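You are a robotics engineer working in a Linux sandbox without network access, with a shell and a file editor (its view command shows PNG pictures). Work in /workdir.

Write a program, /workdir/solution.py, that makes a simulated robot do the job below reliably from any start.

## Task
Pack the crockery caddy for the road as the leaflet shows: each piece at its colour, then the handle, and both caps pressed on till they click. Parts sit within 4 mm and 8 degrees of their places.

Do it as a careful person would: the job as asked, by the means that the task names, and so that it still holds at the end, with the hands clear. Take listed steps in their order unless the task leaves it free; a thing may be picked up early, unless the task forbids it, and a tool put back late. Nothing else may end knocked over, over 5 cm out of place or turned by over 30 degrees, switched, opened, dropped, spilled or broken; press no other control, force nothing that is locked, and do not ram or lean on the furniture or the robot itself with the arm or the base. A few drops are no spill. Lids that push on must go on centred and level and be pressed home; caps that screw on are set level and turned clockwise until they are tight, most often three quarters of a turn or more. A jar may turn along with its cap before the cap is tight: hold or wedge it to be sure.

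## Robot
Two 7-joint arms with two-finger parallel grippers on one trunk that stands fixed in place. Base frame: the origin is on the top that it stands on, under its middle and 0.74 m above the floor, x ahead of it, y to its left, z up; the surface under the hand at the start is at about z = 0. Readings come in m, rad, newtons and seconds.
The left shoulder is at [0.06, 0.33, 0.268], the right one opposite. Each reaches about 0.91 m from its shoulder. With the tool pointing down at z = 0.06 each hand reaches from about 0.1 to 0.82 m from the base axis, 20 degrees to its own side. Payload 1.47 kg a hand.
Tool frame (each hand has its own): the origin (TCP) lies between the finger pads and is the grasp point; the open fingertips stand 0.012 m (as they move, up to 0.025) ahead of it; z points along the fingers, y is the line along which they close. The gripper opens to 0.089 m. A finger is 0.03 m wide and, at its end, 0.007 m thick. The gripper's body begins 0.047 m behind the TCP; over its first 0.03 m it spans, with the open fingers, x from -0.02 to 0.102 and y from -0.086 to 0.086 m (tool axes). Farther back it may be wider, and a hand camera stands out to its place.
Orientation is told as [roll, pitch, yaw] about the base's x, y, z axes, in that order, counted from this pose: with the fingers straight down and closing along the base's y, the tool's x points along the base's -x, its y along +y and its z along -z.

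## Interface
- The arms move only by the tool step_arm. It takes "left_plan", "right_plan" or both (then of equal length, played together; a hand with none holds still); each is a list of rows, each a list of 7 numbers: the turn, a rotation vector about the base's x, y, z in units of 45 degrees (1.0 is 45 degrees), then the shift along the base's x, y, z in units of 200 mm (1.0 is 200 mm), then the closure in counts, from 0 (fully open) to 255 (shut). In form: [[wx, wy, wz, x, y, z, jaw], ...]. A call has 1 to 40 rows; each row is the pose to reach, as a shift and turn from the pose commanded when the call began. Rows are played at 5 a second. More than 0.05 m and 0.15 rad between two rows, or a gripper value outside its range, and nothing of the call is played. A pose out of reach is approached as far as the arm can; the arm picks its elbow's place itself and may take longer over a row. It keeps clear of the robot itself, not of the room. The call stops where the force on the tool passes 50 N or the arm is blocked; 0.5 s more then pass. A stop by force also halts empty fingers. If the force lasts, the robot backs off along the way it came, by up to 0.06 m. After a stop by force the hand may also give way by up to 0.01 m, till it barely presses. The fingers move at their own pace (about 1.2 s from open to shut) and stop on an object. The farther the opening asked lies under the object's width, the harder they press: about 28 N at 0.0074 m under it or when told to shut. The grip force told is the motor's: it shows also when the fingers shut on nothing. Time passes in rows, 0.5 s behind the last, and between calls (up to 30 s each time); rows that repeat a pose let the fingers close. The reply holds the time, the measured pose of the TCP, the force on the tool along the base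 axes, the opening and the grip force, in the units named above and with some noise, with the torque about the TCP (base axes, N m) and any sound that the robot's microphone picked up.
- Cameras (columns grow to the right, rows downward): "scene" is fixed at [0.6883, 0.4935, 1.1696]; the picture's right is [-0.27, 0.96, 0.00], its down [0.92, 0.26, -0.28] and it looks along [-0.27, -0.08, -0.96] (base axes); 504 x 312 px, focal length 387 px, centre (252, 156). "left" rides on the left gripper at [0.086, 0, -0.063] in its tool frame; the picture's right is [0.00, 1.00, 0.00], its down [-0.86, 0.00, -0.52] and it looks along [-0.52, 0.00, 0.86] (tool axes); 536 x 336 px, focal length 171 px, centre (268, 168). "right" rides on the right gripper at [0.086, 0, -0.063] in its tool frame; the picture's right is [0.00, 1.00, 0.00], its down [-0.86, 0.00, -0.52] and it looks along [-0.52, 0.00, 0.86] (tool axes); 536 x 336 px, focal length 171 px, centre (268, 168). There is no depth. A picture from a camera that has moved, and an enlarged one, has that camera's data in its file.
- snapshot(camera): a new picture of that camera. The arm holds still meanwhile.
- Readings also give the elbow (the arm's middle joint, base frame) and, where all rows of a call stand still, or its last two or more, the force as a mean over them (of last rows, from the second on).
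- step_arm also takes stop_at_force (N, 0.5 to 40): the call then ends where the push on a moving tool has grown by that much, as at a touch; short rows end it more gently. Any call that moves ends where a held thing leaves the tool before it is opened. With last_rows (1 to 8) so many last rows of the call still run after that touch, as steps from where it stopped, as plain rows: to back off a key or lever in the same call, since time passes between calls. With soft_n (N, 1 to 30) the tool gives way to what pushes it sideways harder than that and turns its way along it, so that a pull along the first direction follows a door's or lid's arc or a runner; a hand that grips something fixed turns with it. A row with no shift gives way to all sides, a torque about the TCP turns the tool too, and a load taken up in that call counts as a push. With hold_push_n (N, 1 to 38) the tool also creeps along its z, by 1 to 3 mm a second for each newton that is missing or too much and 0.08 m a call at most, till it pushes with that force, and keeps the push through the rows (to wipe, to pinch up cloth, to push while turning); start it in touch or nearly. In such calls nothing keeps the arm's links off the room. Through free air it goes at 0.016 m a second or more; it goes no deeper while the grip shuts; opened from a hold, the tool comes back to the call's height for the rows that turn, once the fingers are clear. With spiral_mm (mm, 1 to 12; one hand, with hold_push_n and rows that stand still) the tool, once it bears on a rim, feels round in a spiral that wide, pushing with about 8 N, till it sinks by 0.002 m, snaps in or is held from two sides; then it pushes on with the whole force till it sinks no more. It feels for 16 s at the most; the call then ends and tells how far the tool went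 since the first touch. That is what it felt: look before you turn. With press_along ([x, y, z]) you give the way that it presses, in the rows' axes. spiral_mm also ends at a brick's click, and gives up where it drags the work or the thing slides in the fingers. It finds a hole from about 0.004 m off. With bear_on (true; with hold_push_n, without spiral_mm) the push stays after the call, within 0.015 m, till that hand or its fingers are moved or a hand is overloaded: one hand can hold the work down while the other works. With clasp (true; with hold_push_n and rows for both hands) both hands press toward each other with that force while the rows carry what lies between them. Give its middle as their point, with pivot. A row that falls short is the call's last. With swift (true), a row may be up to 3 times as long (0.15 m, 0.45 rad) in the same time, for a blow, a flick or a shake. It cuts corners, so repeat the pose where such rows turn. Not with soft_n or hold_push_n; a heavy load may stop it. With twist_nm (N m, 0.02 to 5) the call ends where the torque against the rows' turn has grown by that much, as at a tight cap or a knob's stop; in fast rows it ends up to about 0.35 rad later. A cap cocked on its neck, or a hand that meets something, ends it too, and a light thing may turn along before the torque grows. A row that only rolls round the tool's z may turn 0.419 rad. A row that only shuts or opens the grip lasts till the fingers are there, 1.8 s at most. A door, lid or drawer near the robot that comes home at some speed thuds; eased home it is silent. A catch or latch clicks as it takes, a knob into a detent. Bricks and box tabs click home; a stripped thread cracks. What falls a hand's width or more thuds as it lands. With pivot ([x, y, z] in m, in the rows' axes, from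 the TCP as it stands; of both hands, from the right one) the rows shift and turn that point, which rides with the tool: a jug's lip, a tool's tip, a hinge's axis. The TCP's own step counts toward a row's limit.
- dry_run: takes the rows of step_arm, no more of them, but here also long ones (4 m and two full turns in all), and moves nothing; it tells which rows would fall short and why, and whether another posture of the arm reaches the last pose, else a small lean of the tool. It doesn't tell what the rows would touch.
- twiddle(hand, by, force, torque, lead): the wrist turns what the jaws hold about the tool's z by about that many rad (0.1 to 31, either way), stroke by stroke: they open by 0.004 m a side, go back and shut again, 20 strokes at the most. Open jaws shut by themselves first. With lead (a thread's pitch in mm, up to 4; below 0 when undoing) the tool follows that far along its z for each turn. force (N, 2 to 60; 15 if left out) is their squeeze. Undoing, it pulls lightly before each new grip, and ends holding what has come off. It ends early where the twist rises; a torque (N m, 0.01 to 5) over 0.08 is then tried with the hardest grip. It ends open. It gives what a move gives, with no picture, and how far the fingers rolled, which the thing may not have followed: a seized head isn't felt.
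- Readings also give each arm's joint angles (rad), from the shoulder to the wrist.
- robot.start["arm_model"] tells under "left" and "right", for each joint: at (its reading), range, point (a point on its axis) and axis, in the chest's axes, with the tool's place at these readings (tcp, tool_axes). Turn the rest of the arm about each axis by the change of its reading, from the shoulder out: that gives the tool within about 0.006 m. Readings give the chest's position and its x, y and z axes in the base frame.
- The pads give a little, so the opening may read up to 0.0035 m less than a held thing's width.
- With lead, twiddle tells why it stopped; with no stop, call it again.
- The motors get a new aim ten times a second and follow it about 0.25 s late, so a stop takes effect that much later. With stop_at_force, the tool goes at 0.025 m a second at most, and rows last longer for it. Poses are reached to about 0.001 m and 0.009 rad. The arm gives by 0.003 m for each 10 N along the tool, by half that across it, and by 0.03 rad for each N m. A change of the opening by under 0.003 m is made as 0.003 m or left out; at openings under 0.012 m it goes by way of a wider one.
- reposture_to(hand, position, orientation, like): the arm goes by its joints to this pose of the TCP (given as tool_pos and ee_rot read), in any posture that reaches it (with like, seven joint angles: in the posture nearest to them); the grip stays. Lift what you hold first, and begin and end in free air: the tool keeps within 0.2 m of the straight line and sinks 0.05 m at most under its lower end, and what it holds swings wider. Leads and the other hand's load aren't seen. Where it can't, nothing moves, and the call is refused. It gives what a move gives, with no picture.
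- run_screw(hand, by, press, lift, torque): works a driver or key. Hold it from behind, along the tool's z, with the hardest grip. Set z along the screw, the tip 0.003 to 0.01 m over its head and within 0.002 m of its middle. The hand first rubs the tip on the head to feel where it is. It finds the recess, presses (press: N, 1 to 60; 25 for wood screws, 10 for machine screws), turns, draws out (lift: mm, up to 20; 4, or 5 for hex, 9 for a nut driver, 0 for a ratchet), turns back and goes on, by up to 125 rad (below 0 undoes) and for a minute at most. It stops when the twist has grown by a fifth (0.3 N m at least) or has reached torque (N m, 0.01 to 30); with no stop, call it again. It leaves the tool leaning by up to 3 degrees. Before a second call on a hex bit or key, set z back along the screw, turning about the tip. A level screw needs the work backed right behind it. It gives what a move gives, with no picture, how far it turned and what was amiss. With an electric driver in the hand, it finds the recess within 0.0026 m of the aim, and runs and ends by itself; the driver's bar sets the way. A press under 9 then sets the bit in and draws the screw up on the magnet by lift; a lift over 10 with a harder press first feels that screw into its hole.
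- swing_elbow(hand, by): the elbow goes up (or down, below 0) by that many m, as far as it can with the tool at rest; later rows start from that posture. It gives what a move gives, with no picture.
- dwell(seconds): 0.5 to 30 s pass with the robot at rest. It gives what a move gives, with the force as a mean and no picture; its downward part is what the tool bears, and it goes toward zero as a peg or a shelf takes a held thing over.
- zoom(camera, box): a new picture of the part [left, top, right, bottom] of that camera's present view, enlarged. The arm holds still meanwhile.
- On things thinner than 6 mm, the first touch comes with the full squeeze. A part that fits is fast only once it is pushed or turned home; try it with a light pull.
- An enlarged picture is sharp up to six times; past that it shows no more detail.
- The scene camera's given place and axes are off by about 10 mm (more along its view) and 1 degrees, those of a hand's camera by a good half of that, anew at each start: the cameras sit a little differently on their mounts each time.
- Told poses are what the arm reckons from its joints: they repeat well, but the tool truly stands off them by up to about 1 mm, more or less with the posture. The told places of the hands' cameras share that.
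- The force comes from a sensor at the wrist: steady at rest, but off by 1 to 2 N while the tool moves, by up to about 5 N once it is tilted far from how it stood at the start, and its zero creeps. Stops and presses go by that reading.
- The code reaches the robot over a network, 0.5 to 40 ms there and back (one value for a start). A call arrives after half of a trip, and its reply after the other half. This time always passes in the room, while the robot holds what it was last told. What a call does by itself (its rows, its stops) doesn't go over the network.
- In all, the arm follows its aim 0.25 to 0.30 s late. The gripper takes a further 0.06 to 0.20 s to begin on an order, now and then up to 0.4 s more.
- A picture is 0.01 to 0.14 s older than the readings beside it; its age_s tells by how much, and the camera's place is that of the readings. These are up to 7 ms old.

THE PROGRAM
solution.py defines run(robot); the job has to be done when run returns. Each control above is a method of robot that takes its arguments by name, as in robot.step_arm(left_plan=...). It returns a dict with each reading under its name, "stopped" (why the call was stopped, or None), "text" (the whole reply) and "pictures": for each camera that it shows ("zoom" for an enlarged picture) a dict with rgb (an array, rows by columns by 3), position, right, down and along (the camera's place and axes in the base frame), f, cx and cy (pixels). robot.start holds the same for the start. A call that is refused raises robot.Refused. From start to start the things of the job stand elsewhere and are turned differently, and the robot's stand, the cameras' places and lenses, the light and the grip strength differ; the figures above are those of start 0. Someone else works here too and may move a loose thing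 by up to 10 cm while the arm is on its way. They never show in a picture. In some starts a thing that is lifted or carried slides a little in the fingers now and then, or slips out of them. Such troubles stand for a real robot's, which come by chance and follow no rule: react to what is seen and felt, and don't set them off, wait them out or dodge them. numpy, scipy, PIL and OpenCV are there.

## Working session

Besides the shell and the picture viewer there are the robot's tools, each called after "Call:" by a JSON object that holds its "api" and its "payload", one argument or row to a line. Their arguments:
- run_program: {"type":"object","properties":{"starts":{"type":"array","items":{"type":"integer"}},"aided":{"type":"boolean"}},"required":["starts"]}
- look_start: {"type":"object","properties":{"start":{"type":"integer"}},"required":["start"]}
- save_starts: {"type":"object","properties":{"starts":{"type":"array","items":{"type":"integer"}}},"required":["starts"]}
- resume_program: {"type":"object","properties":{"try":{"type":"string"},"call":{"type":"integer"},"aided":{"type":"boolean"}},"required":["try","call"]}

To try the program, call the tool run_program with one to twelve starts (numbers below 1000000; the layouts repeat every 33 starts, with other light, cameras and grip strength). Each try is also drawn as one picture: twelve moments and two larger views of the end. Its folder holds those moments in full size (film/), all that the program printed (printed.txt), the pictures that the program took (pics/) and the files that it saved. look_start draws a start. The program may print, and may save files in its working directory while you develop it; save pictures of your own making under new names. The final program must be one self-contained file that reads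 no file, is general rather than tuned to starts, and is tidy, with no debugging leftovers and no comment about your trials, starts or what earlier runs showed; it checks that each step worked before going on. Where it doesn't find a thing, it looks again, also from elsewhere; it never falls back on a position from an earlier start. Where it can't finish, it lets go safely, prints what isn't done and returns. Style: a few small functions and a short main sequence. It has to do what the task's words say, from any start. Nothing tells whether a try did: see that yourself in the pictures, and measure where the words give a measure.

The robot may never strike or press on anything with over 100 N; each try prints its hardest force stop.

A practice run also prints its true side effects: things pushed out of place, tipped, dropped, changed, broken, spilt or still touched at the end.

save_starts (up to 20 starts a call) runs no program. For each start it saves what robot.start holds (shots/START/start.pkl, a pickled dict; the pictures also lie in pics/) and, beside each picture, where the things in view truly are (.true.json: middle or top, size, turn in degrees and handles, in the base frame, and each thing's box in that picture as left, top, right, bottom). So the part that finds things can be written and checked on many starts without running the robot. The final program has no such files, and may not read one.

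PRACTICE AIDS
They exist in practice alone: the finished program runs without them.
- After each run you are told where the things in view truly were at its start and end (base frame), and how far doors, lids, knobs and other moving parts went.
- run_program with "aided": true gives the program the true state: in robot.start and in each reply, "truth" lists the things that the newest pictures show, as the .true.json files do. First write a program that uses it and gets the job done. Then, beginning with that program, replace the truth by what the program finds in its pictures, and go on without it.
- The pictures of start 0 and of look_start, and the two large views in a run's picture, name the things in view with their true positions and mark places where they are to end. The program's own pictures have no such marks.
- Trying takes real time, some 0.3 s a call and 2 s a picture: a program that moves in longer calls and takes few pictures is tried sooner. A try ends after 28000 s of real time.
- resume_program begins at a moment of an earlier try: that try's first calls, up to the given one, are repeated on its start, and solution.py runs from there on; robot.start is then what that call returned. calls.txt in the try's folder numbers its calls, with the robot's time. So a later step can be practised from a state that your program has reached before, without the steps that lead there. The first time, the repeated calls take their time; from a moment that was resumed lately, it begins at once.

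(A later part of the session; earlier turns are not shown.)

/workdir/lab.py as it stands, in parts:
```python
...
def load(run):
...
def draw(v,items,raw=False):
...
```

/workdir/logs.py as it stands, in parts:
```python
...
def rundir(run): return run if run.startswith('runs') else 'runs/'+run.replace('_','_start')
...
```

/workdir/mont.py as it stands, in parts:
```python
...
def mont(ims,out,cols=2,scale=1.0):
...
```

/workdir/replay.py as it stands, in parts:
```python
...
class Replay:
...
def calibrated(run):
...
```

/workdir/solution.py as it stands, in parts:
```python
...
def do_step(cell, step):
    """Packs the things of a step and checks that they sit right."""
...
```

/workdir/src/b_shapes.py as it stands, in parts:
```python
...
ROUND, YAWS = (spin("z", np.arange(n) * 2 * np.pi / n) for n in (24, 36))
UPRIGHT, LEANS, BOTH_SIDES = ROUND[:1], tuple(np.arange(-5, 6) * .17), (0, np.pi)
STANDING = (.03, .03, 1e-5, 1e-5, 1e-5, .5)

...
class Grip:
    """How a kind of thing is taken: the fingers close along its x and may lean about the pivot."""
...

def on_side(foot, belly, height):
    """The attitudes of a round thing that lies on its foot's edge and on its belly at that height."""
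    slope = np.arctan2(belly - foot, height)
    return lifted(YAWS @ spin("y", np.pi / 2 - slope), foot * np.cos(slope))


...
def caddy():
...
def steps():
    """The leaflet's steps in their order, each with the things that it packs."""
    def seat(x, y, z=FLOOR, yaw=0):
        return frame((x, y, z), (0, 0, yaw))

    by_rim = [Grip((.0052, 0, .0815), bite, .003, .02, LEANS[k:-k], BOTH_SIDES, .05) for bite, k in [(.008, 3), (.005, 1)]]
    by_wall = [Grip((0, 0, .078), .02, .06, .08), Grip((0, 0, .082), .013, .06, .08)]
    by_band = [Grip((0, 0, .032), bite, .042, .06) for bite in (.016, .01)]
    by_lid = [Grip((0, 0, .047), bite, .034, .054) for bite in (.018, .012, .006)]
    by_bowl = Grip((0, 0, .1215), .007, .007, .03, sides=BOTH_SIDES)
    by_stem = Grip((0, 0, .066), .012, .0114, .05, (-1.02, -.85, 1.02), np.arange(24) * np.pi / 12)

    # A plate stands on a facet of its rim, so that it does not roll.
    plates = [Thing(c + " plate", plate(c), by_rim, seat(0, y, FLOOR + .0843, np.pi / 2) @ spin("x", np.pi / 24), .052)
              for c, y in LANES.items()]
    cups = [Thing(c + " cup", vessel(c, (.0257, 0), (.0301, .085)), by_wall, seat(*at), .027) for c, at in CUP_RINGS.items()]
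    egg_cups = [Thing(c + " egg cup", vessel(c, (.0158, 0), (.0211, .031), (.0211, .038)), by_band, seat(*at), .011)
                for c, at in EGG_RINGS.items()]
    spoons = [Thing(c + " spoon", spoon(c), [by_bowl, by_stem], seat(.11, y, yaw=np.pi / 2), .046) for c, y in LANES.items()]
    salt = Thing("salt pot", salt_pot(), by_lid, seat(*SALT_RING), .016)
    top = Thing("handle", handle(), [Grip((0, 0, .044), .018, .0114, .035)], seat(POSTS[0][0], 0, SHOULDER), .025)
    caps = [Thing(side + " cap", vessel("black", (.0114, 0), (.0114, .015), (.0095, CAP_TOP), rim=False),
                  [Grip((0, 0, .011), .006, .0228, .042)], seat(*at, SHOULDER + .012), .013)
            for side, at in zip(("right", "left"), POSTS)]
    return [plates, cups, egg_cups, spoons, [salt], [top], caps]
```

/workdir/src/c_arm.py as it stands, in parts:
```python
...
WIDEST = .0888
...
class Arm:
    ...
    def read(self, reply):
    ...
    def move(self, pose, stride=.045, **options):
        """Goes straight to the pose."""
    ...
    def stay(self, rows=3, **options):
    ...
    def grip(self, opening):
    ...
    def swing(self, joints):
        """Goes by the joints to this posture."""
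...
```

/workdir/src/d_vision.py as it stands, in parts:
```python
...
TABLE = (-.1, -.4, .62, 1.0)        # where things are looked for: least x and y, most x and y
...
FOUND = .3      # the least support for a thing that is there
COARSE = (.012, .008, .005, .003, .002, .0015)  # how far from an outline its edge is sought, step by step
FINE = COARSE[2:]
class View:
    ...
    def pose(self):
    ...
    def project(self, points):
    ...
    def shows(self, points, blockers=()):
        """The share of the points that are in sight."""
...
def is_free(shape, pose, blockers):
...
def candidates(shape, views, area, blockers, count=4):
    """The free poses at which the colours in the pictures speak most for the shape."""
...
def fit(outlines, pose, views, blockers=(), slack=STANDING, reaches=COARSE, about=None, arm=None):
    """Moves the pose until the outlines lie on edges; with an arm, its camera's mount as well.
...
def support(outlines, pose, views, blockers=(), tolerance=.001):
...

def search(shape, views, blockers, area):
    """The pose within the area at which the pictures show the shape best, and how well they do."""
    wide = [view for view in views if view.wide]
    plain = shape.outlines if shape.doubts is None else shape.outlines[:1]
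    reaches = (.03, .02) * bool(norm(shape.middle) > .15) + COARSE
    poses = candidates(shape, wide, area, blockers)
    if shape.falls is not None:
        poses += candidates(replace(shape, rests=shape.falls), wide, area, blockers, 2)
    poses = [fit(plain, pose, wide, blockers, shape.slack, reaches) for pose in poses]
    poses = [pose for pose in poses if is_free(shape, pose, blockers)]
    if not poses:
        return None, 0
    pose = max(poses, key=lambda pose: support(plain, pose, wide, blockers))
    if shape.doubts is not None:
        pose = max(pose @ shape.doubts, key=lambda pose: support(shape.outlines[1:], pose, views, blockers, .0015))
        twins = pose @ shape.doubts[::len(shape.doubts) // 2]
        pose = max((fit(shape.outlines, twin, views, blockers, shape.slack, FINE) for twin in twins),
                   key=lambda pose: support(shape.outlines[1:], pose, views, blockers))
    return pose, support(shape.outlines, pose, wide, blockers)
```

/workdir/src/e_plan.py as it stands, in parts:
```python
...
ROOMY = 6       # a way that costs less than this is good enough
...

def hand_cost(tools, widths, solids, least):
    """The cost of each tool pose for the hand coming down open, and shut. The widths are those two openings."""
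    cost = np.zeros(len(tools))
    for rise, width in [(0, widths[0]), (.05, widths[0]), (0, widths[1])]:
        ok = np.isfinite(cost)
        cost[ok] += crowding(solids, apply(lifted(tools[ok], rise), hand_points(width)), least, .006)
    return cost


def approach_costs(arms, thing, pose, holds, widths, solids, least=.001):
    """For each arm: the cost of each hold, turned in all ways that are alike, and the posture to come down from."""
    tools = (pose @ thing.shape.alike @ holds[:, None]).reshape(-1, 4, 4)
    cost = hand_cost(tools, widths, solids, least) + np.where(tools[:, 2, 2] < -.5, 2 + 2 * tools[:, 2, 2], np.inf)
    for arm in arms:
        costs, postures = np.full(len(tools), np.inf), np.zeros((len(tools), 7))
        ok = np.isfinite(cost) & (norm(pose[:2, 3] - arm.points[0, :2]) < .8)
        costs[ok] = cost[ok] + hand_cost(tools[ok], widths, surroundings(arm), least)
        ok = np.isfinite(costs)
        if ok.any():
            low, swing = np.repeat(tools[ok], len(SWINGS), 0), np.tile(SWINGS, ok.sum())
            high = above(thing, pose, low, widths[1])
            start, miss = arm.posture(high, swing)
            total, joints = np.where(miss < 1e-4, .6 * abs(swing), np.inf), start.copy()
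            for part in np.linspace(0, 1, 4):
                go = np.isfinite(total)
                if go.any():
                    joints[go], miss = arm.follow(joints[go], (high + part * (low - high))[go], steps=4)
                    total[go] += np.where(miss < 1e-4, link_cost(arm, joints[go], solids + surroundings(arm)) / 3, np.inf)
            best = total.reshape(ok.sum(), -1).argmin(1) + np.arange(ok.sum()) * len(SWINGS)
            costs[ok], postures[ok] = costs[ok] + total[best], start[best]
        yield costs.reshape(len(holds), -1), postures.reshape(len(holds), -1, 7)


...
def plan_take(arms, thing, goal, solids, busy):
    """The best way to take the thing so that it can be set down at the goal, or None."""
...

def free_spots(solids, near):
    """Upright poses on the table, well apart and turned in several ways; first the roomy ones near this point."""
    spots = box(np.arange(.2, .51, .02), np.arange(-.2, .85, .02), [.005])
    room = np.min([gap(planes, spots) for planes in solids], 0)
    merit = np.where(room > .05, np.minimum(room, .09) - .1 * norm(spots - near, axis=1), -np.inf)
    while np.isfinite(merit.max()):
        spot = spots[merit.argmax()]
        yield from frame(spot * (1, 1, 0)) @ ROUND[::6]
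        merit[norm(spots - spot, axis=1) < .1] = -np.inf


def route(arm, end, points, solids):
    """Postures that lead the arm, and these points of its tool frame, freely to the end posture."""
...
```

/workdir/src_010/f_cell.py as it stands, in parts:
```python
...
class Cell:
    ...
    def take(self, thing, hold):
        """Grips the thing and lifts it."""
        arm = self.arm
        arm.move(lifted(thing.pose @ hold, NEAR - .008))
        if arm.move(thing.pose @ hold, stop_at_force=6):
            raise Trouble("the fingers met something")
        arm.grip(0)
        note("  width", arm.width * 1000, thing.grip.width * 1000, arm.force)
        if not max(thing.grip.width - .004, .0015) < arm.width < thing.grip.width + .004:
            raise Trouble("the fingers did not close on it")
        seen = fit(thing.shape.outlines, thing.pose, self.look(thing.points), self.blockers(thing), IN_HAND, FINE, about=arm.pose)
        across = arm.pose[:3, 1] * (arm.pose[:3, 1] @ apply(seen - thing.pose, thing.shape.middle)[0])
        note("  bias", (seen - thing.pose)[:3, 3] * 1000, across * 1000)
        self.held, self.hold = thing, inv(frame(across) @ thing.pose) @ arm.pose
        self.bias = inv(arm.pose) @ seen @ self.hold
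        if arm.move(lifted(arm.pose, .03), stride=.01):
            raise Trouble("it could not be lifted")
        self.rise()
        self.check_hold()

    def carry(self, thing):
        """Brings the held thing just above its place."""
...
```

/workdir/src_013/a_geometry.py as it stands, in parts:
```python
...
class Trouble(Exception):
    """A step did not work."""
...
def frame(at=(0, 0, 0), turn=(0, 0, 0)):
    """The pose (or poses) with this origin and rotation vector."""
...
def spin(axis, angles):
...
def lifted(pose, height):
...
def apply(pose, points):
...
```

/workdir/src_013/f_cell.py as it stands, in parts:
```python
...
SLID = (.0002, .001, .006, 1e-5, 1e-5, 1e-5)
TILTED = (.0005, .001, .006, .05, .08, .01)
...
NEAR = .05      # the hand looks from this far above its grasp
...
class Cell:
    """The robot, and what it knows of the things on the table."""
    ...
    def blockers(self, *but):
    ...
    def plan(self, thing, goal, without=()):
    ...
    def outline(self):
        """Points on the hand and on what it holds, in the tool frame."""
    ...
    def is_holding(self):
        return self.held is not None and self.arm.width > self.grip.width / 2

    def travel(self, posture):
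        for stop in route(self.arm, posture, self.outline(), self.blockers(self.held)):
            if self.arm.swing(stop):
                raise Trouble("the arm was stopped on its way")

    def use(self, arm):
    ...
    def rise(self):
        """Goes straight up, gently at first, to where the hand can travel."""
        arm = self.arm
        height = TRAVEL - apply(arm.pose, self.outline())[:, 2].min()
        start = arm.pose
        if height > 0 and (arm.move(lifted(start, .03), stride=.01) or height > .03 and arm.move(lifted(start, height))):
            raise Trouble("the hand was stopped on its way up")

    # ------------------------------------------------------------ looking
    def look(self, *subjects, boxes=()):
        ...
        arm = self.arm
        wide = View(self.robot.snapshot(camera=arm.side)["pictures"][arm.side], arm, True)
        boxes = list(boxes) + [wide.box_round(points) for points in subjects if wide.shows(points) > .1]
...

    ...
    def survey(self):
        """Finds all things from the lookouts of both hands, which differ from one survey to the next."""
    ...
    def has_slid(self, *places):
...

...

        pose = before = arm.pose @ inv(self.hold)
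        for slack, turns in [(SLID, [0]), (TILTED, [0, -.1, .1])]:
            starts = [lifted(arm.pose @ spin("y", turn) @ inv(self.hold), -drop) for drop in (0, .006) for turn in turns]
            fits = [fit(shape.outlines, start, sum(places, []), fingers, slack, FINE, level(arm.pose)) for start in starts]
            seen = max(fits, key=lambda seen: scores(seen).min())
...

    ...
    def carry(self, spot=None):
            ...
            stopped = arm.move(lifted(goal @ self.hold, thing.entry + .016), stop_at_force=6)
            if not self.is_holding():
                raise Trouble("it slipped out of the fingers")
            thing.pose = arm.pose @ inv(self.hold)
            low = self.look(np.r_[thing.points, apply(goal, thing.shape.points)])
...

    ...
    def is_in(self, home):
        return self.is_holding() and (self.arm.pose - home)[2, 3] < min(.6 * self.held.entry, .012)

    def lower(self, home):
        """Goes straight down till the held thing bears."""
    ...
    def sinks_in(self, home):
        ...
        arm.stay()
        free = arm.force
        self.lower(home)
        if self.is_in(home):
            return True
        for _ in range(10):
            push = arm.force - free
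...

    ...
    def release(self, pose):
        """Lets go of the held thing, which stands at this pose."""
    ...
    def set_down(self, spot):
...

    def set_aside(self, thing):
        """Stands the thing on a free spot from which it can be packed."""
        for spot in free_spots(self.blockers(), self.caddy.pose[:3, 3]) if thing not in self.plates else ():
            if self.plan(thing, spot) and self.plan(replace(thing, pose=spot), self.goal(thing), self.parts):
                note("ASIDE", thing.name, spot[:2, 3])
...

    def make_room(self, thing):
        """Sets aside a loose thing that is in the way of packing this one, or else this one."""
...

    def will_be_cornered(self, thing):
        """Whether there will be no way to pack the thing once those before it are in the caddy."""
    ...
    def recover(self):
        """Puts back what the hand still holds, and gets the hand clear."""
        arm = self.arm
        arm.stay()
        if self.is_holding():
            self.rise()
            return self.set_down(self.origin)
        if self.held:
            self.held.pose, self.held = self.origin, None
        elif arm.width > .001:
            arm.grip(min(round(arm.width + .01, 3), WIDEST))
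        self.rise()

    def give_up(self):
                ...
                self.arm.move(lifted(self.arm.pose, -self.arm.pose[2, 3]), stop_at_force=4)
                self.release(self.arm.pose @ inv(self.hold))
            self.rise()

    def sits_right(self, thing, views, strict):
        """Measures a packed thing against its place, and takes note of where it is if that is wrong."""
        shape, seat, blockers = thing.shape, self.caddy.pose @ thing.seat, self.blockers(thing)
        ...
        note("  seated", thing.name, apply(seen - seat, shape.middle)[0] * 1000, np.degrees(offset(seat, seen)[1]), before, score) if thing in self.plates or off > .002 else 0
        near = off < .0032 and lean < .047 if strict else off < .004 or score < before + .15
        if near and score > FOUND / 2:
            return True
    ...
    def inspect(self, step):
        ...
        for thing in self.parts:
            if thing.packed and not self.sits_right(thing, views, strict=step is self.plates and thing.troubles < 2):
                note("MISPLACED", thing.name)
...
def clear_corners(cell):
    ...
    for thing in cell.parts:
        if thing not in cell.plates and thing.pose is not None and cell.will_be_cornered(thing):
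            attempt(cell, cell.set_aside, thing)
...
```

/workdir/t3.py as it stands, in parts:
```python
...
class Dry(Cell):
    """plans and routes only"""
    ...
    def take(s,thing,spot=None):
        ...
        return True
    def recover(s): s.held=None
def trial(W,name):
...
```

```bash
cd /workdir && python - <<'E'
def sub(f,a,b,n=1):
    s=open('src/'+f).read(); assert s.count(a)>=1,(f,a); assert n==0 or s.count(a)==n,(f,a,s.count(a)); open('src/'+f,'w').write(s.replace(a,b))
sub('b_shapes.py','''[Grip((0, 0, .078), .02, .06, .08), Grip((0, 0, .082), .013, .06, .08)]''','''[Grip((0, 0, z), bite, .06, .08) for z, bite in [(.078, .02), (.082, .018), (.082, .013)]]''')
f='f_cell.py'
sub(f,'''self.arm.width > self.grip.width / 2

    def travel(self, posture):
        for stop in route(self.arm, posture, self.outline(), self.blockers(self.held)):
            if self.arm.swing(stop):
                raise Trouble("the arm was stopped on its way")
''','''self.arm.width > max(self.grip.width / 2, self.grip.width - .006)

    def check_hold(self):
        if self.held and not self.is_holding():
            raise Trouble("it slipped out of the fingers")

    def travel(self, posture):
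        for stop in route(self.arm, posture, self.outline(), self.blockers(self.held)):
            stopped = self.arm.swing(stop)
            self.check_hold()
            if stopped:
                raise Trouble("the arm was stopped on its way")
''')
sub(f,'''        if height > 0 and (arm.move(lifted(start, .03), stride=.01) or height > .03 and arm.move(lifted(start, height))):
            raise Trouble("the hand was stopped on its way up")
''','''        stopped = height > 0 and (arm.move(lifted(start, .03), stride=.01) or height > .03 and arm.move(lifted(start, height)))
        self.check_hold()
        if stopped:
            raise Trouble("the hand was stopped on its way up")
''')
sub(f,'''        for slack, turns in [(SLID, [0]), (TILTED, [0, -.1, .1])]:
            starts = [lifted(arm.pose @ spin("y", turn) @ inv(self.hold), -drop) for drop in (0, .006) for turn in turns]
''','''        for slack, drops, turns in [(SLID, np.arange(5) * .006, [0]), (TILTED, [0, .006], [0, -.1, .1])]:
            starts = [lifted(arm.pose @ spin("y", turn) @ inv(arm.pose) @ pose, -drop) for drop in drops for turn in turns]
''')
sub(f,'''            if not self.is_holding():
                raise Trouble("it slipped out of the fingers")
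            thing.pose''','''            self.check_hold()
            thing.pose''')
sub(f,'''        self.lower(home)
        if self.is_in(home):
            return True
        for _''','''        self.lower(home)
        if self.is_in(home):
            return True
        for _''')
sub(f,'''        return self.is_holding() and (self.arm.pose - home)[2, 3] < min(.6 * self.held.entry, .012)
''','''        self.check_hold()
        return (self.arm.pose - home)[2, 3] < min(.6 * self.held.entry, .012)
''')
sub(f,'''        """Puts back what the hand still holds, and gets the hand clear."""
        arm = self.arm
        arm.stay()
        if self.is_holding():
            self.rise()
            return self.set_down(self.origin)
        if self.held:
            self.held.pose, self.held = self.origin, None
        elif arm.width > .001:
            arm.grip(min(round(arm.width + .01, 3), WIDEST))
        self.rise()
''','''        """Puts back what the hand still holds, gets the hand clear, and looks for what has fallen."""
        arm, thing = self.arm, self.held
        arm.stay()
        if self.is_holding():
            self.rise()
            return self.set_down(self.origin)
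        if thing:
            thing.pose, self.held = self.origin, None
        elif arm.width > .001:
            arm.grip(min(round(arm.width + .01, 3), WIDEST))
        fell = thing and norm((arm.pose - self.origin @ self.hold)[:3, 3]) > NEAR
        self.rise()
        if fell:
            self.find_fallen(thing)

    def find_fallen(self, thing):
        """Looks at everything anew, and for this thing first in its own place, into which it may have fallen."""
        goal = thing.pose = self.goal(thing)
        self.survey()
        thing.packed = thing not in self.caps and thing.pose is not None and norm((thing.pose - goal)[:3, 3]) < .006
''')
sub(f,'''                self.release(self.arm.pose @ inv(self.hold))
            self.rise()
''','''                self.release(self.arm.pose @ inv(self.hold))
            self.held = None
            self.rise()
''')
sub(f,'''    def sits_right(self, thing, views, strict):
        """Measures a packed thing against its place, and takes note of where it is if that is wrong."""''','''    def sits_right(self, thing, views, step):
        """Measures a packed thing against its place, closely if it is of this step; takes note of where it is if wrong."""''')
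sub(f,'''        near = off < .0032 and lean < .047 if strict else off < .004 or score < before + .15
''','''        if thing in step and step is self.plates and thing.troubles < 2:
            near = off < .0032 and lean < .047
        else:
            near = off < (.004 if thing in step else .007) or score < before + .15
''')
sub(f,'''views, strict=step is self.plates and thing.troubles < 2):''','''views, step):''')
E
./build.sh; cat > t8.py <<'E'
# survey replays with the present source: compare with the truth
from replay import *
def note(*a): pass
import lab; lab.note=lambda *a:None
for run in sys.argv[1:]:
    r=Replay(rundir(run)); c=Cell(r); t0=time.process_time()
    try:
        [a.move(lifted(a.pose, max(0, .37 - a.pose[2, 3]))) for a in c.arms]; c.survey()
    except Stop as e: print(run,'parted',e); continue
    print(run,r.i,round(time.process_time()-t0),[t.name for t in c.sought if t.pose is None or t.pose[2,2]<.9],flush=True)
    pickle.dump(({a.side:(a.gain,a.mount) for a in c.arms},{t.name:t.pose for t in [c.caddy,c.rack]+c.sought}),open(f'v/cal_{os.path.basename(rundir(run))}.pkl','wb'))
E
export OMP_NUM_THREADS=1 OPENBLAS_NUM_THREADS=1; (python t8.py 013_3 013_4 013_9 013_11 012_0 012_5 > t8a.txt 2>&1 &) ; python t8.py 013_14 013_15 013_16 013_17 012_12 012_13; cat t8a.txt
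```

```text
1397 solution.py
013_14 86 33 []
013_15 86 33 []
013_16 87 31 []
013_17 85 32 []
012_12 86 35 []
012_13 85 36 []
013_3 85 32 []
013_4 85 34 []
013_9 86 30 []
013_11 85 32 []
012_0 85 34 []
012_5 85 37 []
```

```bash
cd /workdir && diff -q src src_013; cat > t9.py <<'E'
from replay import *
for run,a,b,name in [('013_15',352,452,'yellow cup'),('013_16',346,436,'green cup'),('013_16',436,517,'green cup')]:
    L,A,V,W=calibrated(run)
    c=Cell(types.SimpleNamespace(start=L[0][2]))
    for t in [c.caddy,c.rack]+c.sought: t.pose=W[t.name]
    for t in c.parts[:8]: t.pose=c.goal(t)
    th=[t for t in c.parts if t.name==name][0]; th.pose=None
    ids=[i for i in range(a,b) if L[i][0] in('snapshot','zoom')][-52:]
    views=[V[i] for i in ids]
    pose,score=search(th.shape,views,c.blockers(),TABLE)
    tr=[t for i in ids for t in L[i][2].get('truth',[]) if t['name'].replace('picnic ','')==name][-1]
    print(run,ids[0],score,apply(pose,th.shape.middle),np.degrees(np.arccos(pose[2,2])),np.degrees(np.arctan2(pose[1,2],pose[0,2])),tr)
    th.pose=pose; c.arm=c.arms[1]
    w=c.plan(th,c.goal(th)); print(w and (w.cost,w.arm.side,w.grip.bite,(pose@w.hold)[:3,2],w.hold[:3,2]))
E
OMP_NUM_THREADS=1 python t9.py; sed -n '320,330p' runs/013_start15/calls.txt | cut -c1-150
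```

```text
Files src/b_shapes.py and src_013/b_shapes.py differ
Files src/c_arm.py and src_013/c_arm.py differ
Files src/d_vision.py and src_013/d_vision.py differ
Files src/e_plan.py and src_013/e_plan.py differ
Files src/f_cell.py and src_013/f_cell.py differ
013_15 373 0.211243429125618 [[0.4435 0.9005 0.0279]] 87.03674557095036 -173.5222033174229 {'name': 'yellow picnic cup', 'centre': [0.425, 0.877, 0.028], 'size': [0.06, 0.058, 0.085], 'yaw': 8.0, 'tilt': 87, 'foot_top_z': [-0.012, 0.068]}
(np.float64(3.813384294214556), 'left', 0.02, array([ 0.6163,  0.07  , -0.7844]), array([ 0.7513, -0.    , -0.66  ]))
013_16 357 0.35627252542867394 [[0.253  0.5507 0.0279]] 87.03674596487498 56.641953356483114 {'name': 'green picnic cup', 'centre': [0.256, 0.552, 0.028], 'size': [0.06, 0.058, 0.085], 'yaw': -38.0, 'tilt': 88, 'foot_top_z': [-0.013, 0.069]}
(np.float64(7.109199731496779), 'left', 0.02, array([-0.3411, -0.5181, -0.7844]), array([ 0.7513, -0.    , -0.66  ]))
013_16 440 0.2029390499529045 [[0.2569 0.5492 0.0279]] 87.03674592808285 37.713658614637396 {'name': 'green picnic cup', 'centre': [0.256, 0.552, 0.028], 'size': [0.06, 0.058, 0.085], 'yaw': -38.0, 'tilt': 88, 'foot_top_z': [-0.013, 0.069]}
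(np.float64(5.998959601155849), 'left', 0.02, array([-0.4907, -0.3794, -0.7844]), array([ 0.7513, -0.    , -0.66  ]))
320 431.1 s step_arm
321 433.1 s step_arm
322 433.1 s snapshot
323 433.1 s zoom
324 434.8 s step_arm
325 436.5 s step_arm
326 437.6 s step_arm
327 442.7 s reposture_to
328 442.7 s snapshot
329 442.8 s zoom
330 442.8 s zoom
```

```bash
cd /workdir && cat > t10.py <<'E'
from replay import *
out=[]
for run,a,b,name in [('013_15',352,452,'yellow cup'),('013_16',346,436,'green cup'),('013_16',436,517,'green cup')]:
    L,A,V,W=calibrated(run)
    c=Cell(types.SimpleNamespace(start=L[0][2]))
    for t in [c.caddy,c.rack]+c.sought: t.pose=W[t.name]
    for t in c.parts[:8]: t.pose=c.goal(t)
    th=[t for t in c.parts if t.name==name][0]; th.pose=None
    ids=[i for i in range(a,b) if L[i][0] in('snapshot','zoom')][-52:]
    views=[V[i] for i in ids]; wide=[v for v in views if v.wide]
    for p in candidates(replace(th.shape,rests=th.shape.falls),wide,TABLE,c.blockers(),2): print('cand',apply(p,th.shape.middle),np.degrees(np.arctan2(p[1,2],p[0,2])))
    pose,score=search(th.shape,views,c.blockers(),TABLE)
    print(score,apply(pose,th.shape.middle),np.degrees(np.arctan2(pose[1,2],pose[0,2])))
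    vs=sorted([v for v in wide if v.shows(apply(pose,th.shape.points),c.blockers())>.3],key=lambda v:norm(v.pose[:3,3]-pose[:3,3]))[:4]
    print([(v.id,round(support(th.shape.outlines,pose,[v],c.blockers()),2)) for v in vs])
    for v in (vs*4)[:4]:
        I=draw(v,[(th.shape.outlines,pose)]); u=v.project(apply(pose,th.shape.middle))[0][0]
        out.append(cv2.resize(cv2.getRectSubPix(I,(100,100),tuple(map(float,u))),None,fx=3,fy=3,interpolation=cv2.INTER_CUBIC))
mont(out,'v/a.png',4,1)
E
OMP_NUM_THREADS=1 python t10.py
```

```text
cand [[0.4312 0.9066 0.0279]] -170.00000000000003
cand [[0.4158 0.8974 0.0279]] 9.999999999999998
0.211243429125618 [[0.4435 0.9005 0.0279]] -173.5222033174229
[(420, np.float64(0.21)), (414, np.float64(0.09)), (426, np.float64(0.26)), (431, np.float64(0.2))]
cand [[0.2602 0.5428 0.0279]] 59.999999999999986
cand [[0.2688 0.5712 0.0279]] -120.00000000000001
0.35627252542867394 [[0.253  0.5507 0.0279]] 56.641953356483114
[(410, np.float64(0.28)), (376, np.float64(0.38)), (370, np.float64(0.38)), (398, np.float64(0.24))]
cand [[0.2658 0.5712 0.0279]] -120.00000000000001
cand [[0.2518 0.5572 0.0279]] 29.999999999999996
0.2029390499529045 [[0.2569 0.5492 0.0279]] 37.713658614637396
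[(513, np.float64(0.08)), (491, np.float64(0.2)), (485, np.float64(0.14)), (479, np.float64(0.09))]
```

View /workdir/v/a.png

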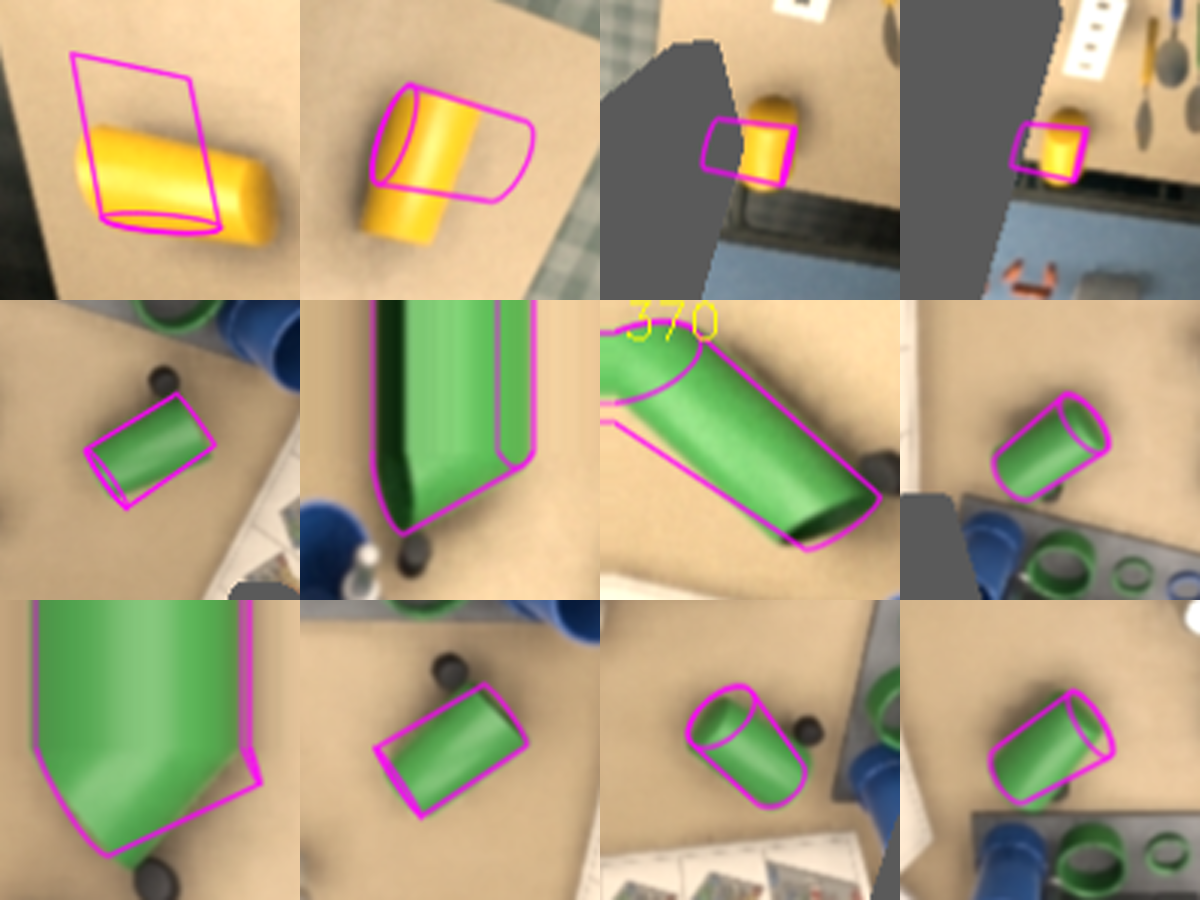

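```bash
cd /workdir && python - <<'E'
def sub(f,a,b,n=1):
    s=open('src/'+f).read(); assert s.count(a)>=1,(f,a); assert n==0 or s.count(a)==n,(f,a,s.count(a)); open('src/'+f,'w').write(s.replace(a,b))
sub('b_shapes.py','''def on_side(foot, belly, height):
    """The attitudes of a round thing that lies on its foot's edge and on its belly at that height."""
    slope = np.arctan2(belly - foot, height)
    return lifted(YAWS @ spin("y", np.pi / 2 - slope), foot * np.cos(slope))
''','''def on_side(foot, belly, height):
    """The attitudes of a round thing that lies on its foot's edge and on its belly at that height."""
    slope = np.arctan2(belly - foot, height)
    return ROUND[::2] @ frame((-height / 2, 0, foot * np.cos(slope)), (0, np.pi / 2 - slope, 0))
''')
s=open('src/d_vision.py').read(); i=s.index('def search(')
s=s[:i]+'''def best_fit(shape, outlines, starts, views, blockers):
    """Of the free poses that fits lead to from these starts, the one that the pictures support most."""
    reaches = (.03, .02) * bool(norm(shape.middle) > .15) + COARSE
    poses = [fit(outlines, pose, views, blockers, shape.slack, reaches) for pose in starts]
    rated = [(pose, support(outlines, pose, views, blockers)) for pose in poses if is_free(shape, pose, blockers)]
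    return max(rated, key=lambda pair: pair[1], default=(None, 0))


def search(shape, views, blockers, area):
    """The pose within the area at which the pictures show the shape best, and how well they do."""
    wide = [view for view in views if view.wide]
    plain = shape.outlines if shape.doubts is None else shape.outlines[:1]
    pose, score = best_fit(shape, plain, candidates(shape, wide, area, blockers), wide, blockers)
    if shape.falls is not None and score < 1.3 * FOUND:
        spots = [apply(near, shape.middle)[0] * (1, 1, 0) for near in candidates(replace(shape, rests=shape.falls), wide, area, blockers, 2)]
        lying = best_fit(shape, plain, [frame(spot) @ fall for spot in spots for fall in shape.falls], wide, blockers)
        if lying[1] > score + .1:
            return lying
    if pose is None or shape.doubts is None:
        return pose, score
    pose = max(pose @ shape.doubts, key=lambda pose: support(shape.outlines[1:], pose, views, blockers, .0015))
    twins = pose @ shape.doubts[::len(shape.doubts) // 2]
    pose = max((fit(shape.outlines, twin, views, blockers, shape.slack, FINE) for twin in twins),
               key=lambda pose: support(shape.outlines[1:], pose, views, blockers))
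    return pose, support(shape.outlines, pose, wide, blockers)
'''
open('src/d_vision.py','w').write(s)
E
time OMP_NUM_THREADS=1 python t10.py
```

```text
cand [[0.4159 0.896  0.0279]] 0.0
cand [[0.4159 0.875  0.0279]] 0.0
0.4998780371092508 [[0.4254 0.8779 0.0279]] 97.05216692095122
[(414, np.float64(0.45)), (420, np.float64(0.46)), (426, np.float64(0.33)), (431, np.float64(0.38))]
cand [[0.26   0.545  0.0279]] 59.999999999999986
cand [[0.269  0.569  0.0279]] -120.00000000000001
0.42791750753918495 [[0.2553 0.5524 0.0279]] -129.02181121655457
[(410, np.float64(0.44)), (404, np.float64(0.35)), (398, np.float64(0.39)), (376, np.float64(0.44))]
cand [[0.266  0.572  0.0279]] -120.00000000000001
cand [[0.26   0.548  0.0279]] -150.0
0.40669666615804284 [[0.255  0.5521 0.0279]] -128.94932846552325
[(513, np.float64(0.57)), (491, np.float64(0.35)), (485, np.float64(0.34)), (479, np.float64(0.38))]
real	0m23.139s
user	0m21.803s
sys	0m0.804s
```

View /workdir/v/a.png

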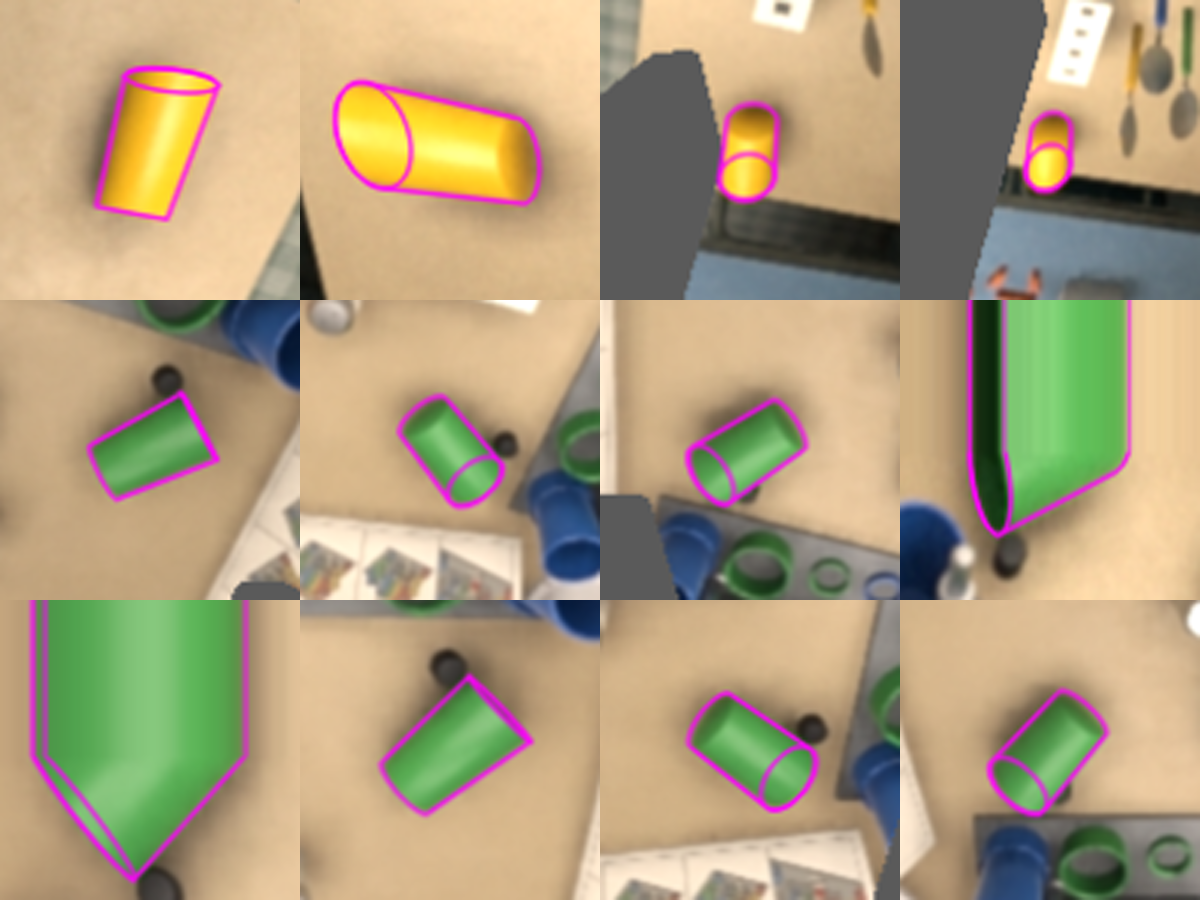

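```bash
cd /workdir && cat > mkresume.py <<'E'
"""Builds a practice solution.py that goes on from a drop: mkresume.py run:thing:packed,packed ..."""
from replay import *
import base64,subprocess
S={}
for arg in sys.argv[1:]:
    run,call,name,packed=arg.split(':'); L,A,V,W=calibrated(run)
    S[L[int(call)][2]['clock']]=dict(model=L[0][2]['arm_model'],cal={k:(a.gain,a.mount) for k,a in A.items()},W=W,name=name,packed=packed.split(','))
def plain(x):
    if isinstance(x,np.ndarray): return x.tolist()
    if isinstance(x,dict): return {k:plain(v) for k,v in x.items()}
    if isinstance(x,(list,tuple)): return [plain(v) for v in x]
    return x
hook='''
_S=%r
def run(robot):
    s=_S[min(_S,key=lambda t:abs(t-robot.start['clock']))]
    robot.start=dict(robot.start,arm_model=s['model'])
    cell=Cell(robot); cell.surveys=1
    for a in cell.arms: a.gain,a.mount=np.float32(s['cal'][a.side][0]),np.array(s['cal'][a.side][1])
    cell.arm.opening=0
    for t in [cell.caddy,cell.rack]+cell.sought: t.pose=np.array(s['W'][t.name])
    for t in cell.parts:
        if any(k in t.name for k in s['packed']) and 'egg' not in t.name: t.pose,t.packed=cell.goal(t),True
    t=[t for t in cell.parts if t.name==s['name']][0]; t.troubles=1
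    cell.find_fallen(t); print(t.pose[:3,2:].T.round(3),t.packed)
    do_step(cell,[k for k in cell.steps if t in k][0])
    print([t.name for t in cell.parts if t.packed])
'''%plain(S)
open('solution.py','w').write(''.join(open(f).read() for f in sorted(glob.glob('src/[a-f]_*.py')))+hook+open('src/dev.py').read())
E
grep " tilt" runs/013_start16/notes.txt | head -9; grep " tilt" runs/013_start15/notes.txt | head -12; python mkresume.py "013_15:326:yellow cup:plate,red cup,blue cup" "013_16:338:green cup:plate,red cup,blue cup,yellow cup"; wc solution.py
```

```text
  87 red plate 2.320 left tilt -19.729
 116 yellow plate 1.670 left tilt -19.742
 145 green plate 1.148 left tilt -19.705
 174 blue plate 2.247 left tilt -20.327
 228 red cup 2.329 left tilt -38.961
 260 blue cup 2.720 left tilt 48.701
 290 yellow cup 2.198 left tilt -38.961
 321 green cup 2.257 left tilt -29.221
 338 green cup 2.256 left tilt -29.221
  86 red plate 2.171 left tilt -19.927
 116 yellow plate 1.381 left tilt -19.306
 146 green plate 1.010 left tilt -19.313
 176 blue plate 2.039 left tilt -19.312
 230 red cup 1.398 left tilt -29.221
 262 blue cup 5.054 left tilt 29.221
 296 blue cup 5.051 left tilt 29.221
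 309 yellow cup 2.087 left tilt -38.961
 326 yellow cup 2.085 left tilt -38.961
 338 green cup 3.199 left tilt -19.481
 451 red spoon 0.753 left tilt -9.740
 482 blue cup 6.142 left tilt -48.701
 1418 10258 90907 solution.py
```

Call:
{"api": "resume_program", "payload": {
  "try": "013_start15",
  "call": 326,
  "aided": true
}}

```text
start 15: the program ran to its end; ended at 694 s after 121 calls; force stops 0; side effects: none; picture: runs/014_start15/film.png
truly, at the start (base frame, m): red picnic plate middle [0.216, 0.013, 0.089], turned 113.0 degrees; red picnic cup middle [0.513, 0.641, 0.043], turned -68.0 degrees; red egg cup middle [0.384, -0.194, 0.019], turned 40.0 degrees; red picnic spoon middle [0.186, 0.523, 0.073], turned 167.0 degrees; yellow picnic plate middle [0.244, -0.053, 0.089], turned 113.0 degrees; yellow picnic cup middle [0.46, 0.794, 0.043], turned 157.0 degrees; yellow egg cup middle [0.496, 0.043, 0.019], turned 170.0 degrees; yellow picnic spoon middle [0.365, 0.622, 0.073], turned -140.0 degrees; green picnic plate middle [0.202, 0.046, 0.089], turned 113.0 degrees; green picnic cup middle [0.197, 0.695, 0.043], turned 64.0 degrees; green egg cup middle [0.466, -0.135, 0.019], turned 89.0 degrees; green picnic spoon middle [0.317, 0.576, 0.073], turned -48.0 degrees; blue picnic plate middle [0.23, -0.02, 0.089], turned 113.0 degrees; blue picnic cup middle [0.321, 0.749, 0.043], turned -102.0 degrees; blue egg cup middle [0.49, -0.047, 0.019], turned -154.0 degrees; blue picnic spoon middle [0.363, 0.51, 0.073], turned 95.0 degrees
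truly, at the end (base frame, m): red picnic plate middle [0.269, 0.244, 0.092], turned 172.0 degrees; red picnic cup middle [0.219, 0.174, 0.051], turned -86.0 degrees; red egg cup middle [0.384, -0.194, 0.019], turned 40.0 degrees; red picnic spoon middle [0.186, 0.523, 0.073], turned 167.0 degrees; yellow picnic plate middle [0.268, 0.28, 0.092], turned 171.0 degrees; yellow picnic cup middle [0.425, 0.877, 0.028], turned 8.0 degrees; yellow egg cup middle [0.496, 0.043, 0.019], turned 170.0 degrees; yellow picnic spoon middle [0.365, 0.622, 0.073], turned -140.0 degrees; green picnic plate middle [0.269, 0.316, 0.092], turned 175.0 degrees; green picnic cup middle [0.294, 0.426, 0.051], turned 49.0 degrees; green egg cup middle [0.466, -0.135, 0.019], turned 89.0 degrees; green picnic spoon middle [0.317, 0.576, 0.073], turned -48.0 degrees; blue picnic plate middle [0.269, 0.352, 0.092], turned 173.0 degrees; blue picnic cup middle [0.218, 0.424, 0.051], turned -78.0 degrees; blue egg cup middle [0.49, -0.047, 0.019], turned -154.0 degrees; blue picnic spoon middle [0.363, 0.51, 0.073], turned 95.0 degrees
[[-0.136  0.989  0.052]
 [ 0.431  0.836  0.026]] False
yellow cup: there is no room to take it
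yellow cup: there is no room to take it
yellow cup: there is no room to take it
yellow cup: there is no room to take it
n(_Spy(robot))
    ~~~~^^^^^^^^^^^^^
  File "solution.py", line 1379, in run
    do_step(cell,[k for k in cell.steps if t in k][0])
    ~~~~~~~^^^^^^^^^^^^^^^^^^^^^^^^^^^^^^^^^^^^^^^^^^^
  File "solution.py", line 1349, in do_step
    raise Trouble("a step could not be finished")
<run_path>.Trouble: a step could not be finished

real s 1670 cpu s 991 MB 283
```

```bash
cd /workdir && cut -c1-170 runs/014_start15/notes.txt | tail -42; tail -3 runs/014_start15/calls.txt
```

```text
  83   there leaflet [-1.4 -0.3 -0.0] 0.358
  83   there spoon stand [-0.012 0.168 0.001] 0.806
  83   there yellow cup [2.3 -1.3 -0.0] 0.046
  83   there green cup [-0.012 -0.199 -0.001] 0.630
  83   there red egg cup [0.020 0.645 -0.000] 0.608
  83   there yellow egg cup [-1.5 0.2 -0.0] 0.584
  83   there green egg cup [-0.389 0.577 -0.001] 0.606
  83   there blue egg cup [-0.930 0.666 -0.002] 0.643
  83   there red spoon [-0.213 -0.461 0.877] 0.499
  83   there yellow spoon [-0.106 -0.083 -0.077] 0.586
  83   there green spoon [-0.007 -0.090 -0.060] 0.697
  83   there blue spoon [-0.070 0.085 -0.495] 0.680
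  83   there salt pot [-0.848 0.510 -0.000] 0.532
  83   there handle [0.272 -0.089 -0.001] 0.465
  83   there right cap [0.325 -0.060 -0.000] 0.782
  83   there left cap [0.057 0.085 -0.000] 0.733
  83   search yellow cup [0.431 0.836 0.026] 0.521
  83 green cup 6.159 left tilt -29.221
  93   there green cup [-1.0 -1.3 0.0] 0.725
  96   width 59.200 60.000 [-0.100 0.100 0.800]
  98   bias [-0.2 -0.1 1.0] [-0.025 0.024 0.000] 0.621
 107   hold [0.097 0.042 -0.242] 0.000 [0.629 0.542] [0.657 0.519] 
 107   hold [0.072 0.326 -0.333] 0.497 [0.629 0.542] [0.678 0.569] 
 107   caddy [-0.367 -0.125 0.259] 0.861
 110   down [-0.021 0.420 0.099] [-0.2 -0.1 1.5]
 113 TROUBLE yellow cup there is no room to take it
 115 TROUBLE yellow cup there is no room to take it
 117 TROUBLE yellow cup there is no room to take it
 119 TROUBLE yellow cup there is no room to take it
445 661.6 s step_arm
446 692.8 s step_arm
447 694.0 s step_arm
```

```bash
cd /workdir && python - <<'E'
def sub(f,a,b,n=1):
    s=open('src/'+f).read(); assert s.count(a)>=1,(f,a); assert n==0 or s.count(a)==n,(f,a,s.count(a)); open('src/'+f,'w').write(s.replace(a,b))
sub('b_shapes.py','''STANDING = ''','''ANY_LEAN = LEANS + (-2, -1.57, 1.57, 2)     # also for a thing that lies on its side
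STANDING = ''')
sub('b_shapes.py','''[Grip((0, 0, z), bite, .06, .08) for z, bite in [(.078, .02), (.082, .018), (.082, .013)]]''',
 '''[Grip((0, 0, z), bite, .06, .08, ANY_LEAN) for z, bite in [(.078, .02), (.082, .018), (.082, .013)]]''')
sub('b_shapes.py','''bite, .042, .06) for''','''bite, .042, .06, ANY_LEAN) for''')
sub('b_shapes.py','''bite, .034, .054) for''','''bite, .034, .054, ANY_LEAN) for''')
sub('e_plan.py','''def hand_cost(tools, widths, solids, least):
    """The cost of each tool pose for the hand coming down open, and shut. The widths are those two openings."""
    cost = np.zeros(len(tools))
''','''def hand_cost(tools, widths, solids, least):
    """The cost of each tool pose for the hand coming down open, and shut. The widths are those two openings."""
    cost = np.where(tools[:, 2, 2] < -.5, 1 + tools[:, 2, 2], np.inf)
''')
sub('e_plan.py','''    cost = hand_cost(tools, widths, solids, least) + np.where(tools[:, 2, 2] < -.5, 2 + 2 * tools[:, 2, 2], np.inf)
''','''    cost = hand_cost(tools, widths, solids, least)
''')
sub('e_plan.py','''def free_spots(solids, near):
    """Upright poses on the table, well apart and turned in several ways; first the roomy ones near this point."""''',
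'''def free_spots(solids, near, attitudes):
    """Poses on the table in these attitudes, at a few spots well apart; first the roomy ones near this point."""''')
sub('e_plan.py','''    while np.isfinite(merit.max()):
        spot = spots[merit.argmax()]
        yield from frame(spot * (1, 1, 0)) @ ROUND[::6]
''','''    for _ in range(6):
        spot = spots[merit.argmax()]
        if np.isfinite(merit.max()):
            yield from frame(spot * (1, 1, 0)) @ attitudes
''')
sub('f_cell.py','''        """Stands the thing on a free spot from which it can be packed."""
        for spot in free_spots(self.blockers(), self.caddy.pose[:3, 3]) if thing not in self.plates else ():
''','''        """Puts the thing on a free spot from which it can be packed; one that lies may just be turned round."""
        attitudes = UPRIGHT if thing.shape.alike is ROUND else ROUND[::6]
        if thing.pose[2, 2] < .5:
            attitudes = np.r_[attitudes, thing.shape.falls[::3]]
        for spot in free_spots(self.blockers(), self.caddy.pose[:3, 3], attitudes) if thing not in self.plates else ():
''')
E
cat > t11.py <<'E'
from t3 import *
from replay import calibrated
import t3
L,A,V,W=calibrated('013_15')
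for at,k in [((.425,.877),3),((.425,.877),9),((.5,.3),0),((.25,.6),6),((.45,-.25),9)]:
    c=Dry(types.SimpleNamespace(start=pickle.load(open('shots/0/start.pkl','rb')))); c.out=[]; c.calls=0
    for t in [c.caddy,c.rack]+c.sought: t.pose=W[t.name]
    for a in c.arms: a.joints=a.parked
    for t in c.parts[:8]:
        if t.name!='yellow cup': t.pose,t.packed=c.goal(t),True
        else: t.pose=frame((*at,0))@t.shape.falls[k]
    t0=time.process_time()
    try: do_step(c,c.steps[1])
    except Trouble as e: print(e)
    print(at,k,c.out,round(time.process_time()-t0),flush=True)
E
OMP_NUM_THREADS=1 timeout 560 python t11.py
```

```text
ASIDE yellow cup [0.2175 0.66  ]
ASIDE yellow spoon [0.38 0.06]
(0.425, 0.877) 3 ['yellow cup 12.1l GRIP2(-1, 37)'] 49
(0.425, 0.877) 9 [] 3
ASIDE yellow cup [0.2175 0.66  ]
ASIDE yellow spoon [0.38 0.06]
(0.5, 0.3) 0 ['yellow cup 8.4l GRIP2(1, -3)', 'yellow cup 12.1l GRIP2(-1, 37)'] 50
ASIDE salt pot [0.38 0.06]
(0.25, 0.6) 6 ['salt pot 8.9l GRIP1(-87, -39)', 'yellow cup 11.9l GRIP2(-179, 55)'] 42
(0.45, -0.25) 9 [] 4
```

```bash
cd /workdir && python - <<'E'
s=open('src/f_cell.py').read()
i=s.index('    def set_aside'); j=s.index('    def make_room')
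s=s[:i]+'''    def cost_later(self, thing, pose, without=()):
        """What it will cost to pack the thing from this pose, once those before it are in the caddy."""
        before = self.parts[:self.parts.index(thing)]
        solids = self.blockers(thing, *before, *without)
        solids += [planes for part in before for planes in replace(part, pose=self.goal(part)).solids()]
        way = plan_take(self.arms, replace(thing, pose=pose), self.goal(thing), solids, self.arm)
        return way.cost if way else np.inf

    def set_aside(self, thing):
        """Puts the thing on a free spot from which it can be packed; one that lies may just be turned round."""
        attitudes = UPRIGHT if thing.shape.alike is ROUND else ROUND[::6]
        if thing.pose[2, 2] < .5:
            attitudes = np.r_[attitudes, thing.shape.falls[::3]]
        least, best = np.inf, None
        for spot in free_spots(self.blockers(), self.caddy.pose[:3, 3], attitudes):
            if least > ROOMY and thing not in self.plates and self.plan(thing, spot):
                least, best = min((least, best), (self.cost_later(thing, spot), spot), key=lambda pair: pair[0])
        if best is None:
            raise Trouble("there is no room to take it")
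        note("ASIDE", thing.name, best[:2, 3], least)
        self.take(thing, best)
        self.set_down(best)

'''+s[j:]
i=s.index('    def will_be_cornered'); j=s.index('    def recover')
s=s[:i]+s[j:]
s=s.replace('''        if thing not in cell.plates and thing.pose is not None and cell.will_be_cornered(thing):''','''        if thing not in cell.plates and thing.pose is not None and np.isinf(cell.cost_later(thing, thing.pose, cell.parts)):''')
open('src/f_cell.py','w').write(s)
E
export OMP_NUM_THREADS=1; (timeout 560 python t3.py 0 5 > t3a.txt 2>&1 &); timeout 560 python t11.py; sleep 20; cat t3a.txt
```

```text
ASIDE yellow cup [0.26   0.6175] 4.5015
(0.425, 0.877) 3 [] 31
(0.425, 0.877) 9 [] 3
ASIDE yellow cup [0.26   0.6175] 4.5015
(0.5, 0.3) 0 ['yellow cup 6.4l GRIP1(1, -3)'] 32
ASIDE salt pot [0.38 0.06] 5.1164
(0.25, 0.6) 6 ['salt pot 8.9l GRIP1(-87, -39)', 'yellow cup 11.9l GRIP2(-179, 55)'] 37
(0.45, -0.25) 9 [] 3
ASIDE red spoon [ 0.2  -0.02] 0.9148
0 142 red spoon 16.8l GRIP1(-157, -49); blue cup 3.1l; salt pot 5.3l; handle 1.9l; press 5.1r(-105, -10); press 8.2l(-165, -10) 
```

```bash
cd /workdir && python mkresume.py "013_15:326:yellow cup:plate,red cup,blue cup" "013_16:338:green cup:plate,red cup,blue cup,yellow cup"; sleep 60; cat t3a.txt
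```

```text
ASIDE red spoon [ 0.2  -0.02] 0.9148
0 142 red spoon 16.8l GRIP1(-157, -49); blue cup 3.1l; salt pot 5.3l; handle 1.9l; press 5.1r(-105, -10); press 8.2l(-165, -10) 
```

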